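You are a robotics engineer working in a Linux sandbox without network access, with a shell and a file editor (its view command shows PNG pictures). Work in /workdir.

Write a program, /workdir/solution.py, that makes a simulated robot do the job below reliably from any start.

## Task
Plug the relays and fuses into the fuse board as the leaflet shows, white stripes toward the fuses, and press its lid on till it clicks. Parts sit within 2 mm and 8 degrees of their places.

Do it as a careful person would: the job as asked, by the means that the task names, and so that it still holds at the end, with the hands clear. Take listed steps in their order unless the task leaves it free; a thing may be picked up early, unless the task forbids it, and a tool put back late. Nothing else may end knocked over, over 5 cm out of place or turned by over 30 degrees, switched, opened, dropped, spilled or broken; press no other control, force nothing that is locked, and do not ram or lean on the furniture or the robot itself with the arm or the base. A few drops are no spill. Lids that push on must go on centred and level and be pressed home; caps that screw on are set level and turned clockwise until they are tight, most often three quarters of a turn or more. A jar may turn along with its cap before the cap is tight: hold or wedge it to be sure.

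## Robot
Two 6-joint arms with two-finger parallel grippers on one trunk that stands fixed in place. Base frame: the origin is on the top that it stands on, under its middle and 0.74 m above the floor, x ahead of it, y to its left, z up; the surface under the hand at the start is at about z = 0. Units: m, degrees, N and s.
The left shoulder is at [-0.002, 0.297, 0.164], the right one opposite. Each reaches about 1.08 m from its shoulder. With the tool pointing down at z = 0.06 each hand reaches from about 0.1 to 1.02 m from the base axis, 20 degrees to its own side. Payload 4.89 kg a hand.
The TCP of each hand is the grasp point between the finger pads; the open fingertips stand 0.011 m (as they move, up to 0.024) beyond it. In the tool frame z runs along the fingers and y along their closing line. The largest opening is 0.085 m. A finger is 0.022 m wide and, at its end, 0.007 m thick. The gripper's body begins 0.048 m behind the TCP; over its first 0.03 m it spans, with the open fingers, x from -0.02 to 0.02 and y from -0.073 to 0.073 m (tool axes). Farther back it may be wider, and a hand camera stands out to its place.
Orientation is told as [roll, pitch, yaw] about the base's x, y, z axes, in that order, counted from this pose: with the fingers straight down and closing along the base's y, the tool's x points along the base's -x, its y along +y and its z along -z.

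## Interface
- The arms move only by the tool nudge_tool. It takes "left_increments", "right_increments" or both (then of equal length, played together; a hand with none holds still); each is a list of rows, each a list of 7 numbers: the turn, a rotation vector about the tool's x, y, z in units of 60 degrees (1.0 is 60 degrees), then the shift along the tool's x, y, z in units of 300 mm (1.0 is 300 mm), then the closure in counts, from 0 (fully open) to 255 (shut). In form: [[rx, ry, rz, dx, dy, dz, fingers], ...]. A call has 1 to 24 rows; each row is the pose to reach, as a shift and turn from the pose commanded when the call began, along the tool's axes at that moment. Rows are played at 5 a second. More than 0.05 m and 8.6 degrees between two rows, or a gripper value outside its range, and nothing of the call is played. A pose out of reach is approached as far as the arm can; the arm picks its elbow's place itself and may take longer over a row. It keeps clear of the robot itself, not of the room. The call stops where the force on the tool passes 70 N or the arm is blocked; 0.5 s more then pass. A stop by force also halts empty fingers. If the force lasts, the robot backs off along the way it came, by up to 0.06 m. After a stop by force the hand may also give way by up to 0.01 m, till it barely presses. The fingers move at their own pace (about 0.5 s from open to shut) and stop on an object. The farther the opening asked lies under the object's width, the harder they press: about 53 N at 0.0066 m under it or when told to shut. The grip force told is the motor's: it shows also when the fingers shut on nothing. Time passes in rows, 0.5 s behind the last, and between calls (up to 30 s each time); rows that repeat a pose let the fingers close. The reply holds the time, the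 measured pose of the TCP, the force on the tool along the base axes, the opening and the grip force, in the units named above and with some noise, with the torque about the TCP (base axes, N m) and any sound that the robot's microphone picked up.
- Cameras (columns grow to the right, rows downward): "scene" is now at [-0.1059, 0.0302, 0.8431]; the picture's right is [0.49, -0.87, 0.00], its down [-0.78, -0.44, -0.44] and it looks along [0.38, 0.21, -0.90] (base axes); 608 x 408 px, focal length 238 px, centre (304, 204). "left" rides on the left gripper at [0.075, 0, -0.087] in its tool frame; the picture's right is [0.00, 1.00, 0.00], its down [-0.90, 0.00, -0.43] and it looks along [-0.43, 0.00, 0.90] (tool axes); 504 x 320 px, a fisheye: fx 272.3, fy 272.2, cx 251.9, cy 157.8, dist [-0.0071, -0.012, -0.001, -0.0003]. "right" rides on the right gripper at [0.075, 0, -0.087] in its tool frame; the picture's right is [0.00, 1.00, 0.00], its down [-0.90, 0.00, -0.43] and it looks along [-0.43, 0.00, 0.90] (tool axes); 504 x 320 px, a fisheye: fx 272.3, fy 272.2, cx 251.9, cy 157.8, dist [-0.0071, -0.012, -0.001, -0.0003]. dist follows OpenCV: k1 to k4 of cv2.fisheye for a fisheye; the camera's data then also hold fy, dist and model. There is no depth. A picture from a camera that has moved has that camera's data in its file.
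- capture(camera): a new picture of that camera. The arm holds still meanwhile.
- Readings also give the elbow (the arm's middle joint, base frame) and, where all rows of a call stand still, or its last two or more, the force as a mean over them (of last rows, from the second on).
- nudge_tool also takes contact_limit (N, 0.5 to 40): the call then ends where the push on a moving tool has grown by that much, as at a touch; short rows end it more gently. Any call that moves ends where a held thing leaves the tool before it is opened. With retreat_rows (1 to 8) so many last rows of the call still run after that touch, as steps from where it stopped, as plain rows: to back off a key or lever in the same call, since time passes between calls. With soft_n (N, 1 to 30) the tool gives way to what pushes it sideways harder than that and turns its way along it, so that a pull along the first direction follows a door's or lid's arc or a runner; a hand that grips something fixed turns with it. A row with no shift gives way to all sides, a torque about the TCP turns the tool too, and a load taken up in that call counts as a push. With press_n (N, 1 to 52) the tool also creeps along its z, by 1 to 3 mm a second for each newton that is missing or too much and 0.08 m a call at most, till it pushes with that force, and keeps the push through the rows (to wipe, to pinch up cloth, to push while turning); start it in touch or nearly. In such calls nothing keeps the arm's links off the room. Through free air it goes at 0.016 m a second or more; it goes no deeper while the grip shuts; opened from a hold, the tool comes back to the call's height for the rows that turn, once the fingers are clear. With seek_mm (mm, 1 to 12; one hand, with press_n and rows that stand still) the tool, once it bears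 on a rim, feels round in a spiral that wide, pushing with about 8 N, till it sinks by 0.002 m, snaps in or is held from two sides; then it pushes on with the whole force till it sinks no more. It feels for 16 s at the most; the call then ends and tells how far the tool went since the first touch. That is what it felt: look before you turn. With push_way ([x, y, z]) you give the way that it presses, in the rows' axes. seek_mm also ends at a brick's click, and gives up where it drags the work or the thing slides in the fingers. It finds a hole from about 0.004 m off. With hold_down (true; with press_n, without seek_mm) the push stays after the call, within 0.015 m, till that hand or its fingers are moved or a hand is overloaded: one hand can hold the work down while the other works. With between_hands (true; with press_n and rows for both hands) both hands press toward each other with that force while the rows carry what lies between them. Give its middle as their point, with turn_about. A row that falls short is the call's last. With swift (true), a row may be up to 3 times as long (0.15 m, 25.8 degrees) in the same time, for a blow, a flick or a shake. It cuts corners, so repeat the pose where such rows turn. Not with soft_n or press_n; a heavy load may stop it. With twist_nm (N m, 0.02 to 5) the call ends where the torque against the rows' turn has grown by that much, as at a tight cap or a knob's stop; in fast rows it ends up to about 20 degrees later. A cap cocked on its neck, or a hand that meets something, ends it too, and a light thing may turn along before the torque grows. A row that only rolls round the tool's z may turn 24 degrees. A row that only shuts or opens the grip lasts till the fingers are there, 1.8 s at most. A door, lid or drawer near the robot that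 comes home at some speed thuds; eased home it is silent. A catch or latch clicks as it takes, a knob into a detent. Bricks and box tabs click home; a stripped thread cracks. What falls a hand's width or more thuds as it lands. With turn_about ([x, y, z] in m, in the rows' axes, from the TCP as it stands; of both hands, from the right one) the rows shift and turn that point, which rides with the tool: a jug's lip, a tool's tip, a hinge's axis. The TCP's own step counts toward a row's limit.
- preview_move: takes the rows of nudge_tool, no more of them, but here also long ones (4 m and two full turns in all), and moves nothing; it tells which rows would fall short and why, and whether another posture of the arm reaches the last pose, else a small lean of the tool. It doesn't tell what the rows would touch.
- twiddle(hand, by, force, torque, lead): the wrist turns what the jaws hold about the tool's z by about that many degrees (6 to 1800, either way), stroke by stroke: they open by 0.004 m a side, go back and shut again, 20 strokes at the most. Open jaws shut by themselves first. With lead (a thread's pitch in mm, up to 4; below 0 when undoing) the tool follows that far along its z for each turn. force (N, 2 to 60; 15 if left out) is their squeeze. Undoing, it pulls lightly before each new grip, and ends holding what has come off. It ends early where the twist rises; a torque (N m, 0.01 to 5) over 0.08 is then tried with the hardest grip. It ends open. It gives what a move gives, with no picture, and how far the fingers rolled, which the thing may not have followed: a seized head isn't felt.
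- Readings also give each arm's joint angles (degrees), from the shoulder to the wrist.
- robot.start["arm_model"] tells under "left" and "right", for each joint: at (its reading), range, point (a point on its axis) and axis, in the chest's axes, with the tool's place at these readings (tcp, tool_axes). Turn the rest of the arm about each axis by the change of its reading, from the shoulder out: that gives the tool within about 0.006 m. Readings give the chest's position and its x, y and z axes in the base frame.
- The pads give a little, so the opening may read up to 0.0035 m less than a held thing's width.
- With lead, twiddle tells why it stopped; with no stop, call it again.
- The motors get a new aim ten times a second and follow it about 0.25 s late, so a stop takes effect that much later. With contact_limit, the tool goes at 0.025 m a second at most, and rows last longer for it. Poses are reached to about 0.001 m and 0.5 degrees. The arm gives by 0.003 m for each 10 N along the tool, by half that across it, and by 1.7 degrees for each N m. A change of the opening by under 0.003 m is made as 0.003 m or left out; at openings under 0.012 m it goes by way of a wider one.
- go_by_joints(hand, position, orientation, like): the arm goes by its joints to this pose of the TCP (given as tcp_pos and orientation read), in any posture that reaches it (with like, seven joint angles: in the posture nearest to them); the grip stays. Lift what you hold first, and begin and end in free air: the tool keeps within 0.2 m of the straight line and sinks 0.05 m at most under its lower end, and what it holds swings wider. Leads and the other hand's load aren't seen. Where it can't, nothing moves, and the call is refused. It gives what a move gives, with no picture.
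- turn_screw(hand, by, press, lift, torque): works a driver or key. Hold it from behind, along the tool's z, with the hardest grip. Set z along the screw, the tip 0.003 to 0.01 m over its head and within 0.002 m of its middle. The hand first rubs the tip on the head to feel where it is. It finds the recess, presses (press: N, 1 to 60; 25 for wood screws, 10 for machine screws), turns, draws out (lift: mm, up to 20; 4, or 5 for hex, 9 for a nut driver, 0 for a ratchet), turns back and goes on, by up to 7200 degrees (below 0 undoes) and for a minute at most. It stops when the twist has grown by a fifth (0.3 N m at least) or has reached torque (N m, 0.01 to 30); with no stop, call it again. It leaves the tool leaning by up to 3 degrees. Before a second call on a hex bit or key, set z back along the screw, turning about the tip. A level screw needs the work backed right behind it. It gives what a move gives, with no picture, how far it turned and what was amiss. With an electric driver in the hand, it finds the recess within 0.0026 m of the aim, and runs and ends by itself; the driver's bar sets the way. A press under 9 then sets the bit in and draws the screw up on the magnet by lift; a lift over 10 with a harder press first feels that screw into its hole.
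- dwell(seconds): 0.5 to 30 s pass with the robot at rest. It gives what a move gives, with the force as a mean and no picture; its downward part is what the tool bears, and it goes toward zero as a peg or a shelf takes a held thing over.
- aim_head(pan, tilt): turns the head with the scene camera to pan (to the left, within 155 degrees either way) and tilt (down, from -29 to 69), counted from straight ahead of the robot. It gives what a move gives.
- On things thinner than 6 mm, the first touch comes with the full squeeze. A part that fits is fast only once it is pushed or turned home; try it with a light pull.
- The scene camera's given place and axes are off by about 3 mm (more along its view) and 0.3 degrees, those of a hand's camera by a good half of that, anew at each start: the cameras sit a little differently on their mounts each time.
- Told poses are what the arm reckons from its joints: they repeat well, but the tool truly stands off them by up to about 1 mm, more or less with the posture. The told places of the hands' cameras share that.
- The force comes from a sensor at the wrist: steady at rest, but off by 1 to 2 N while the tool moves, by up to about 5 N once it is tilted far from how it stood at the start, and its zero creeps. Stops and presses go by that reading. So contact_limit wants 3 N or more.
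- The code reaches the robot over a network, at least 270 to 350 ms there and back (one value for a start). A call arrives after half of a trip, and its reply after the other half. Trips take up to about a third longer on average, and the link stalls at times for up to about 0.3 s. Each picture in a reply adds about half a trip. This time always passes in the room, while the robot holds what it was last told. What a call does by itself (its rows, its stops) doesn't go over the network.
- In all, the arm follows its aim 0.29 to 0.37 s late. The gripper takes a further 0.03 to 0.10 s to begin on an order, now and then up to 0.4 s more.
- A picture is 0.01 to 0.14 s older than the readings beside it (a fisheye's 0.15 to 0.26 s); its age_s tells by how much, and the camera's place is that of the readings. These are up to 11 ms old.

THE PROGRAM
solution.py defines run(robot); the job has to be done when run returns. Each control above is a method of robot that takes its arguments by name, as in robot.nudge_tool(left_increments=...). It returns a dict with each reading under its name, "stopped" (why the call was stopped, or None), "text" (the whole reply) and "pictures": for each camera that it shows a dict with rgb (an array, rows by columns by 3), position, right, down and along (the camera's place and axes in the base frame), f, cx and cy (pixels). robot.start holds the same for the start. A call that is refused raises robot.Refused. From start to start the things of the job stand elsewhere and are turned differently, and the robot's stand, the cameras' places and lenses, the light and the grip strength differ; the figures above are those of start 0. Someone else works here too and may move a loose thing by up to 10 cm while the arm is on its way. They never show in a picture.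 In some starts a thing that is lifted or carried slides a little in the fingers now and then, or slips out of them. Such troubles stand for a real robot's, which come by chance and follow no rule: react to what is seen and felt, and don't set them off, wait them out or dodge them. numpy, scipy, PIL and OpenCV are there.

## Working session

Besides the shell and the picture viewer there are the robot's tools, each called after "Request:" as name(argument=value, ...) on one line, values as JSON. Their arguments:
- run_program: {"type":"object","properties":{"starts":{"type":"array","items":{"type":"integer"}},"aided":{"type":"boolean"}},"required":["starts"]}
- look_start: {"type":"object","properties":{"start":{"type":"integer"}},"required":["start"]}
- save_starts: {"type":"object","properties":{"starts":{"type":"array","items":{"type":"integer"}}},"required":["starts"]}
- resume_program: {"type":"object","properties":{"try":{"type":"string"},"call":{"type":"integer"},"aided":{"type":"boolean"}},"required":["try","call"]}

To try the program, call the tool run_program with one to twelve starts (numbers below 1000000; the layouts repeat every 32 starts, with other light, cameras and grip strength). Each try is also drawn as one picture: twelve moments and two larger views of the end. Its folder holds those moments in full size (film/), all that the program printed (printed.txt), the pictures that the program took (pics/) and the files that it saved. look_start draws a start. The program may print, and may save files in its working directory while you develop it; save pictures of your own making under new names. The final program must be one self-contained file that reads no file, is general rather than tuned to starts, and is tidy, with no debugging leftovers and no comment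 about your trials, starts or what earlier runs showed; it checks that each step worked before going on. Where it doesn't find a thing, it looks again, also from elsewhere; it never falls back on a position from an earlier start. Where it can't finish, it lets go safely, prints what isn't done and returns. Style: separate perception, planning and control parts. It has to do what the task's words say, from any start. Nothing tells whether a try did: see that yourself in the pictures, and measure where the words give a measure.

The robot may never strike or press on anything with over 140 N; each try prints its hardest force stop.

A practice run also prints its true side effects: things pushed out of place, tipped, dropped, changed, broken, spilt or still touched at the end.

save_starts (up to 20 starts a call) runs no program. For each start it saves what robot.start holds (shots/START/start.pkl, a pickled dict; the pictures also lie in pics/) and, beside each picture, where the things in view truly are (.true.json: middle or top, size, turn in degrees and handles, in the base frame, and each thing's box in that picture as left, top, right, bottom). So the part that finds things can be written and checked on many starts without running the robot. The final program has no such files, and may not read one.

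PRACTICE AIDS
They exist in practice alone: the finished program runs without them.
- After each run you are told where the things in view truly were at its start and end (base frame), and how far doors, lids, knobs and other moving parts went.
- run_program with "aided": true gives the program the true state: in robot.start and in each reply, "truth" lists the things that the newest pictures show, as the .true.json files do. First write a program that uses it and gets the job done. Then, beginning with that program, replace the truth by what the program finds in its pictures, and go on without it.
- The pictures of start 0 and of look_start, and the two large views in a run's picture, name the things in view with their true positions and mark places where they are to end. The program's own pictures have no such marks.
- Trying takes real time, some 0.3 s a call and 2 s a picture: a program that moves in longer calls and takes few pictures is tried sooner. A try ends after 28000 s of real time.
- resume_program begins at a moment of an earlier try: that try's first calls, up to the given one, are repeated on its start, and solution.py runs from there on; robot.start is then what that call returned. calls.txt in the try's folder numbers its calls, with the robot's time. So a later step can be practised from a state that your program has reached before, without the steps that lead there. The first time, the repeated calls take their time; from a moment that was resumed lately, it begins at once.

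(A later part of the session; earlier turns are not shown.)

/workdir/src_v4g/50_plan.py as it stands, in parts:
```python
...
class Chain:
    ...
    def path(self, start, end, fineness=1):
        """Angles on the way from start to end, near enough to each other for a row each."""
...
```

View /workdir/runs/047_start205/film.png

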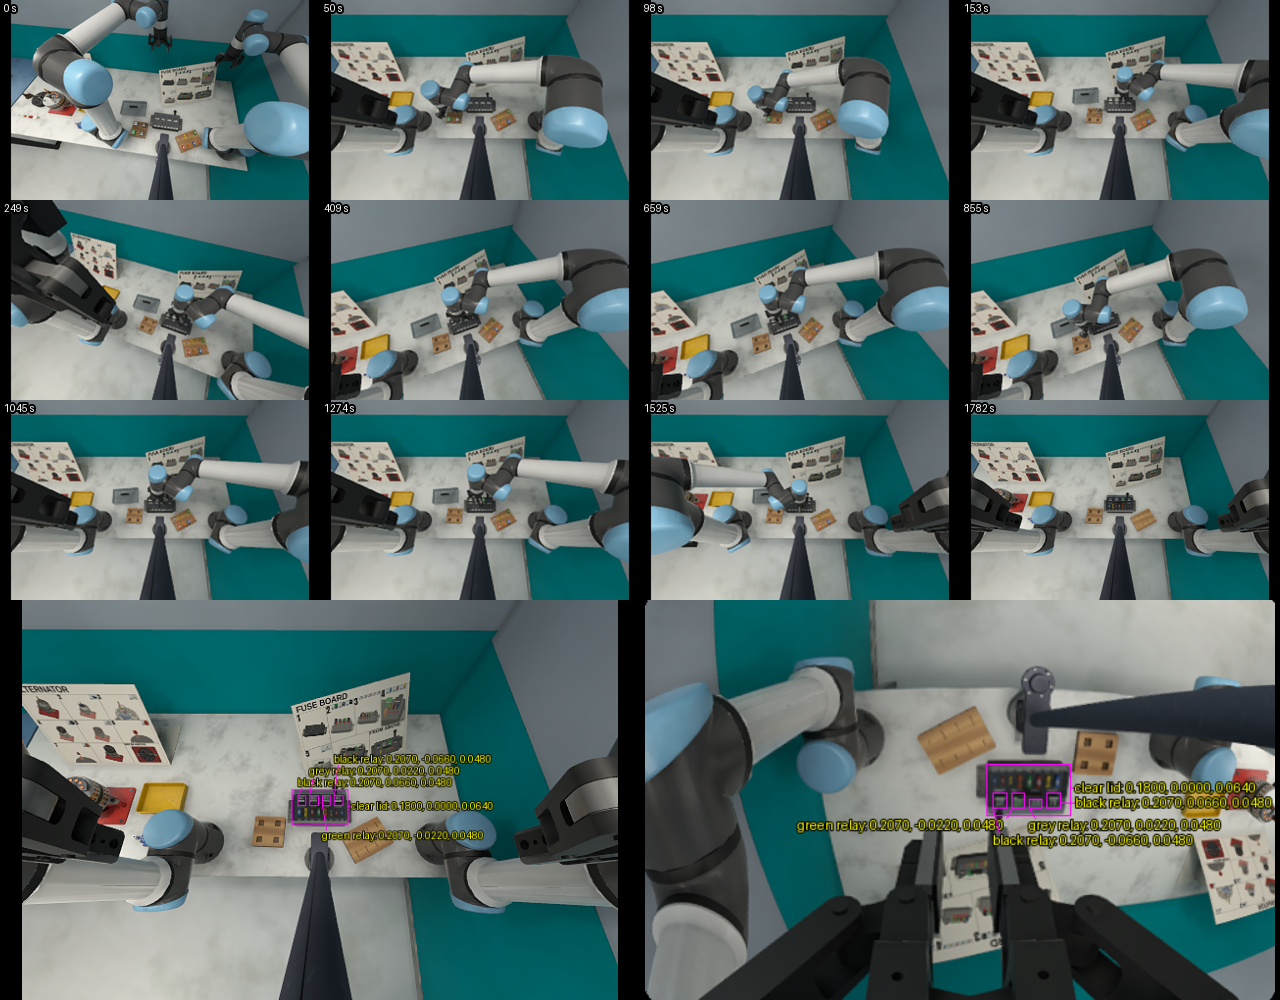

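```bash
cd /workdir && cat > dev/sheet.py <<'PY'
import sys, glob, cv2, numpy as np, os
def sheet(out, items, cols=4, scale=0.75):
    tiles=[]
    for p in items:
        im=cv2.resize(cv2.imread(p),(int(504*scale),int(320*scale)),interpolation=cv2.INTER_AREA)
        cv2.putText(im,p.split('/')[1][-3:]+' '+os.path.basename(p)[:-4],(4,16),cv2.FONT_HERSHEY_SIMPLEX,0.5,(0,255,255),1)
        tiles.append(im)
    while len(tiles)%cols: tiles.append(np.zeros_like(tiles[0]))
    cv2.imwrite(out,np.vstack([np.hstack(tiles[i:i+cols]) for i in range(0,len(tiles),cols)]))
def pics(d): return sorted(glob.glob(d+'/pics/*.png'), key=lambda p:int(os.path.basename(p).split('_')[0]))
PY
python - <<'PY'
import sys; sys.path.insert(0,'dev')
from sheet import *
for d in ['runs/046_start196','runs/047_start204','runs/047_start205','runs/047_start211']:
    P=pics(d); print(d, ' '.join('%d:%s'%(i,os.path.basename(p)[:-4].replace('_right','R').replace('_left','L').replace('_scene','S')) for i,p in enumerate(P)))
PY
```

```text
runs/046_start196 0:000S 1:000L 2:000R 3:010S 4:015R 5:019R 6:023R 7:027R 8:032R 9:035R 10:041R 11:049R 12:060R 13:065R 14:073R 15:085R 16:090R 17:098R 18:108R 19:113R 20:125S 21:131R 22:134R 23:139R 24:142R 25:146R 26:150R 27:155R 28:162R 29:172R 30:178S 31:182L 32:186L 33:189L 34:192L 35:196L 36:200L 37:205L 38:212L 39:220L 40:225L 41:231L 42:240L 43:244L 44:251L 45:260L 46:264L 47:270L 48:279L 49:283L 50:290L 51:298L 52:303L 53:309L 54:318L 55:322L 56:328L 57:338L 58:342L 59:348L 60:357L 61:362S 62:367R 63:370R 64:375R 65:382R 66:390R
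runs/047_start204 0:000S 1:000L 2:000R 3:010S 4:015R 5:019R 6:023R 7:027R 8:032R 9:036R 10:042R 11:050R 12:061R 13:066R 14:074R 15:084R 16:088R 17:096R 18:106R 19:111R 20:118R 21:128R 22:134S 23:139L 24:142L 25:145L 26:149L 27:153L 28:156L 29:162L 30:169L 31:178L 32:182L 33:190L 34:199L 35:203L 36:210L 37:219L 38:223L 39:230L 40:239L 41:243L 42:249L 43:258L 44:262L 45:269L 46:277L 47:282L 48:288L 49:297L 50:301L 51:307L 52:316L 53:321S 54:326R 55:329R 56:334R 57:345S 58:350L 59:353L 60:363R 61:366R 62:371R 63:379S 64:383L 65:386L 66:396R 67:399R 68:404R 69:410R 70:419R
runs/047_start205 0:000S 1:000L 2:000R 3:010S 4:015R 5:019R 6:023R 7:027R 8:032R 9:035R 10:041R 11:049R 12:062R 13:067R 14:075R 15:086R 16:091R 17:100R 18:110R 19:115R 20:128S 21:134R 22:137R 23:141R 24:145R 25:149R 26:152R 27:157R 28:160R 29:164R 30:168R 31:173R 32:176R 33:179R 34:183R 35:189R 36:192R 37:195R 38:199R 39:207S 40:211R 41:214R 42:219R 43:222R 44:226R 45:229R 46:234R 47:237R 48:241R 49:244R 50:249R 51:252R 52:255R 53:258R 54:264R 55:267R 56:270R 57:273R 58:279R 59:282R 60:285R 61:288R 62:298L 63:306R 64:309R 65:313R 66:316R 67:321R 68:324R 69:328R 70:331R 71:335R 72:338R 73:343R 74:346R 75:349R 76:352R 77:357R 78:361R 79:364R 80:367R 81:372R 82:376R 83:379R 84:382R 85:388R 86:391R 87:394R 88:398R 89:401R 90:405R 91:408R 92:413R 93:416R 94:420R 95:423R 96:427R 97:430R 98:434R 99:437R 100:443R 101:446R 102:449R 103:452R 104:458R 105:461R 106:464R 107:467R 108:474S 109:478R 110:481R 111:485R 112:488R 113:492R 114:495R 115:499R 116:502R 117:506R 118:510R 119:514R 120:517R 121:520R 122:523R 123:529R 124:532R 125:535R 126:538R 127:547S 128:551R 129:554R 130:558R 131:561R 132:565R 133:568R 134:572R 135:575R 136:579R 137:582R 138:587R 139:590R 140:593R 141:596R 142:604R 143:613R 144:622R 145:631R 146:643L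 147:646L 148:649L 149:652L 150:657L 151:664L 152:673L 153:678S 154:683L 155:686L 156:691L 157:697L 158:705L 159:709L 160:715L 161:724L 162:732L 163:738L 164:746L 165:750L 166:756L 167:764L 168:768L 169:775L 170:783L 171:787L 172:793L 173:801L 174:805L 175:811L 176:819L 177:823L 178:830L 179:838L 180:843S 181:848R 182:851R 183:856R 184:862R 185:870R
runs/047_start211 0:000S 1:000L 2:000R 3:009S 4:014R 5:018R 6:022R 7:026R 8:031R 9:035R 10:041R 11:049R 12:060R 13:070R 14:079R 15:092R 16:109S 17:115R 18:118R 19:123R 20:126R 21:156R 22:184R 23:194R 24:202R 25:212R 26:216R 27:223R 28:233R 29:238R 30:244R 31:254R 32:260S 33:264L 34:267L 35:271L 36:274L 37:278L 38:281L 39:286L 40:293L 41:302L 42:314L 43:321L 44:330L 45:335L 46:341L 47:350L 48:354L 49:360L 50:369L 51:373L 52:380L 53:388L 54:392L 55:399L 56:406L 57:418L 58:425L 59:433L 60:438L 61:445L 62:453L 63:459S 64:464R 65:467R 66:472R 67:479R 68:487R
```

```bash
cd /workdir && python - <<'PY'
import sys; sys.path.insert(0,'dev')
from sheet import *
P=pics('runs/047_start205'); sheet('tmp/s205.png',[P[i] for i in (18,19,21,22,31,32,35,37,136,137,138,139,140,141,142,143,144,145,150,151,152)]+[P[i] for i in (179,184,185)],cols=4)
A=pics('runs/046_start196'); B=pics('runs/047_start204'); C=pics('runs/047_start211')
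sheet('tmp/s_other.png',[A[i] for i in (18,19,21,22,23,24,27,29)]+[B[i] for i in (54,55,56,60,61,62,67,68)]+[C[i] for i in (11,12,13,14,15,17,18,19,20,21,22,23)],cols=4)
PY
```

```text
(no output)
```

View /workdir/tmp/s205.png

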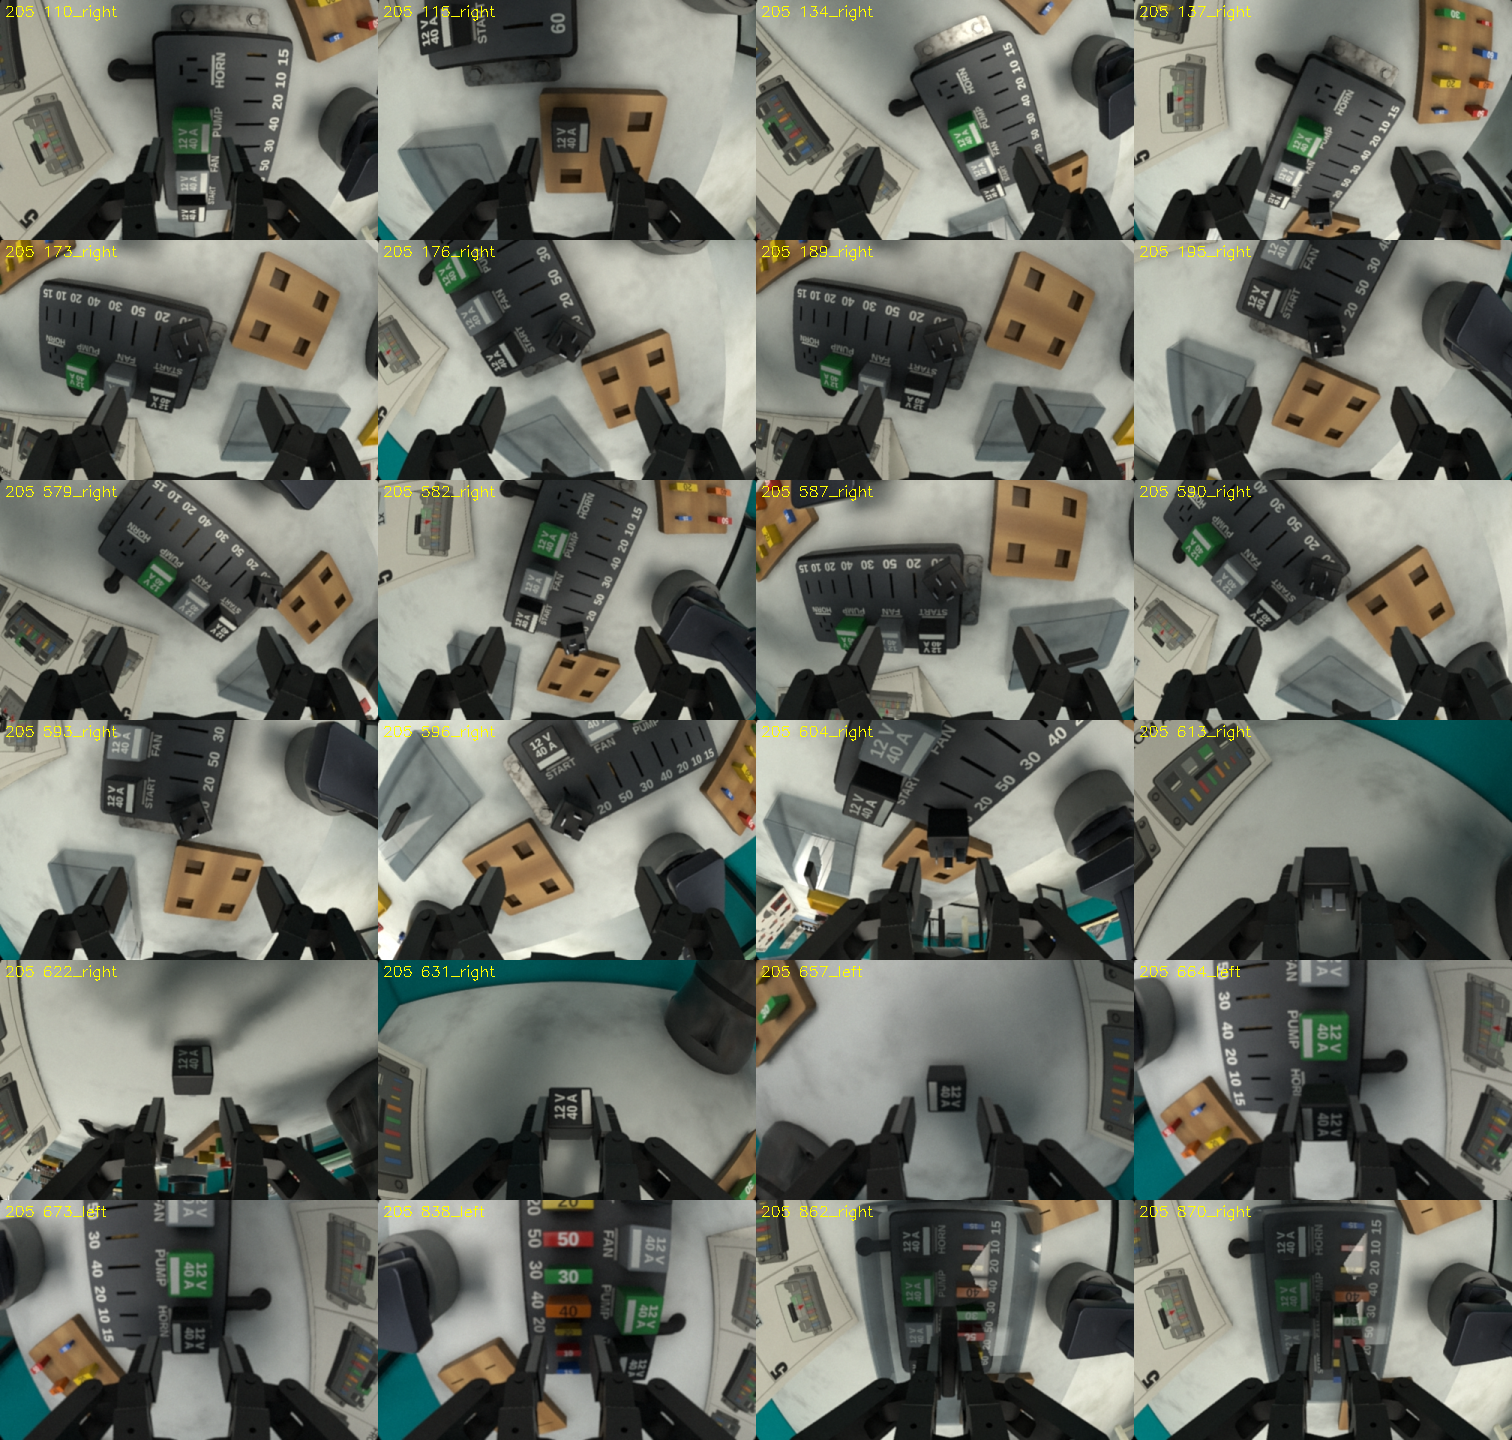

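View /workdir/tmp/s_other.png

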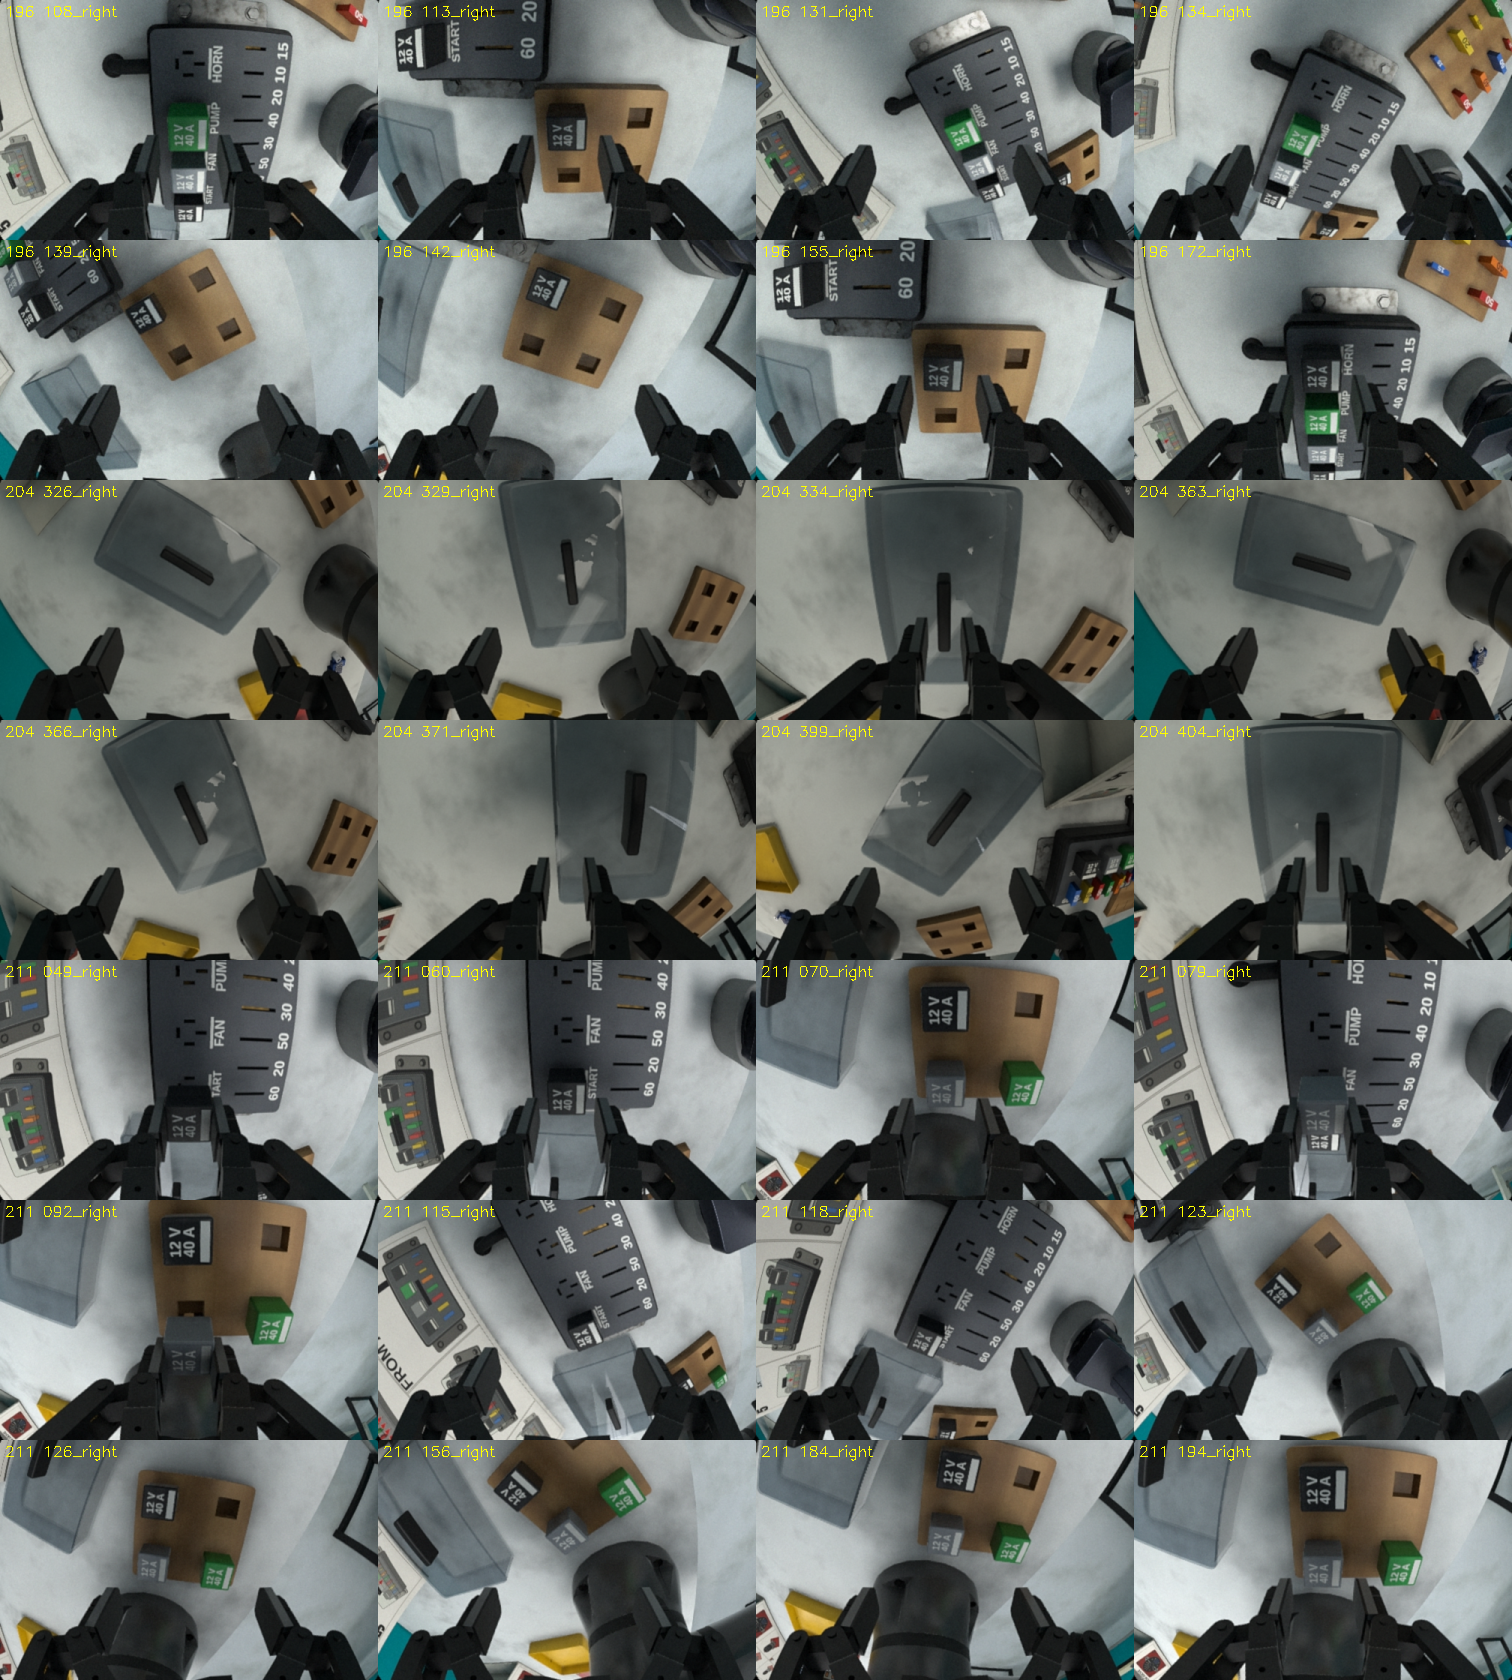

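```bash
cd /workdir && echo 196; sed -n '89,100p' runs/046_start196/calls.txt | cut -c1-140; echo 204; sed -n '287,301p' runs/047_start204/calls.txt | cut -c1-140; echo 205; sed -n '91,102p' runs/047_start205/calls.txt | cut -c1-140; echo 211; sed -n '57,85p' runs/047_start211/calls.txt | cut -c1-140; grep -l -v -E '^[0-9]+ [0-9.]+ s [a-z_]+$' runs/04[567]_*/calls.txt | head; cmp solution.py runs/047_start211/solution.py && cmp solution.py runs/045_start52/solution.py && echo "solution.py is the file that ran"
```

```text
196
89 152.1 s nudge_tool
90 155.1 s nudge_tool
91 155.4 s capture
92 158.3 s nudge_tool
93 160.3 s nudge_tool
94 162.3 s nudge_tool
95 164.1 s nudge_tool
96 166.3 s nudge_tool
97 166.7 s preview_move
98 170.8 s nudge_tool
99 176.2 s nudge_tool
100 177.8 s aim_head
204
287 510.7 s capture
288 511.4 s preview_move
289 511.8 s preview_move
290 513.8 s nudge_tool
291 515.6 s nudge_tool
292 516.0 s capture
293 518.7 s nudge_tool
294 520.6 s nudge_tool
295 522.4 s nudge_tool
296 523.0 s preview_move
297 524.9 s nudge_tool
298 525.3 s preview_move
299 529.5 s nudge_tool
300 535.0 s nudge_tool
301 536.6 s aim_head
205
91 158.3 s nudge_tool
92 158.7 s capture
93 161.6 s nudge_tool
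94 162.9 s nudge_tool
95 164.6 s nudge_tool
96 166.8 s nudge_tool
97 167.2 s preview_move
98 169.1 s nudge_tool
99 169.5 s preview_move
100 173.6 s nudge_tool
101 179.0 s nudge_tool
102 180.6 s aim_head
211
57 101.1 s nudge_tool
58 103.0 s nudge_tool
59 105.3 s nudge_tool
60 105.8 s preview_move
61 109.5 s nudge_tool
62 109.8 s capture
63 111.8 s nudge_tool
64 114.1 s nudge_tool
65 116.3 s nudge_tool
66 118.4 s nudge_tool
67 120.3 s nudge_tool
68 122.2 s nudge_tool
69 123.9 s nudge_tool
70 126.2 s nudge_tool
71 126.6 s preview_move
72 130.3 s nudge_tool
73 130.7 s capture
74 132.8 s nudge_tool
75 135.1 s nudge_tool
76 137.4 s nudge_tool
77 139.0 s nudge_tool
78 140.9 s nudge_tool
79 143.0 s nudge_tool
80 144.9 s nudge_tool
81 147.2 s nudge_tool
82 147.7 s preview_move
83 151.9 s nudge_tool
84 157.5 s nudge_tool
85 159.1 s aim_head
solution.py is the file that ran
```

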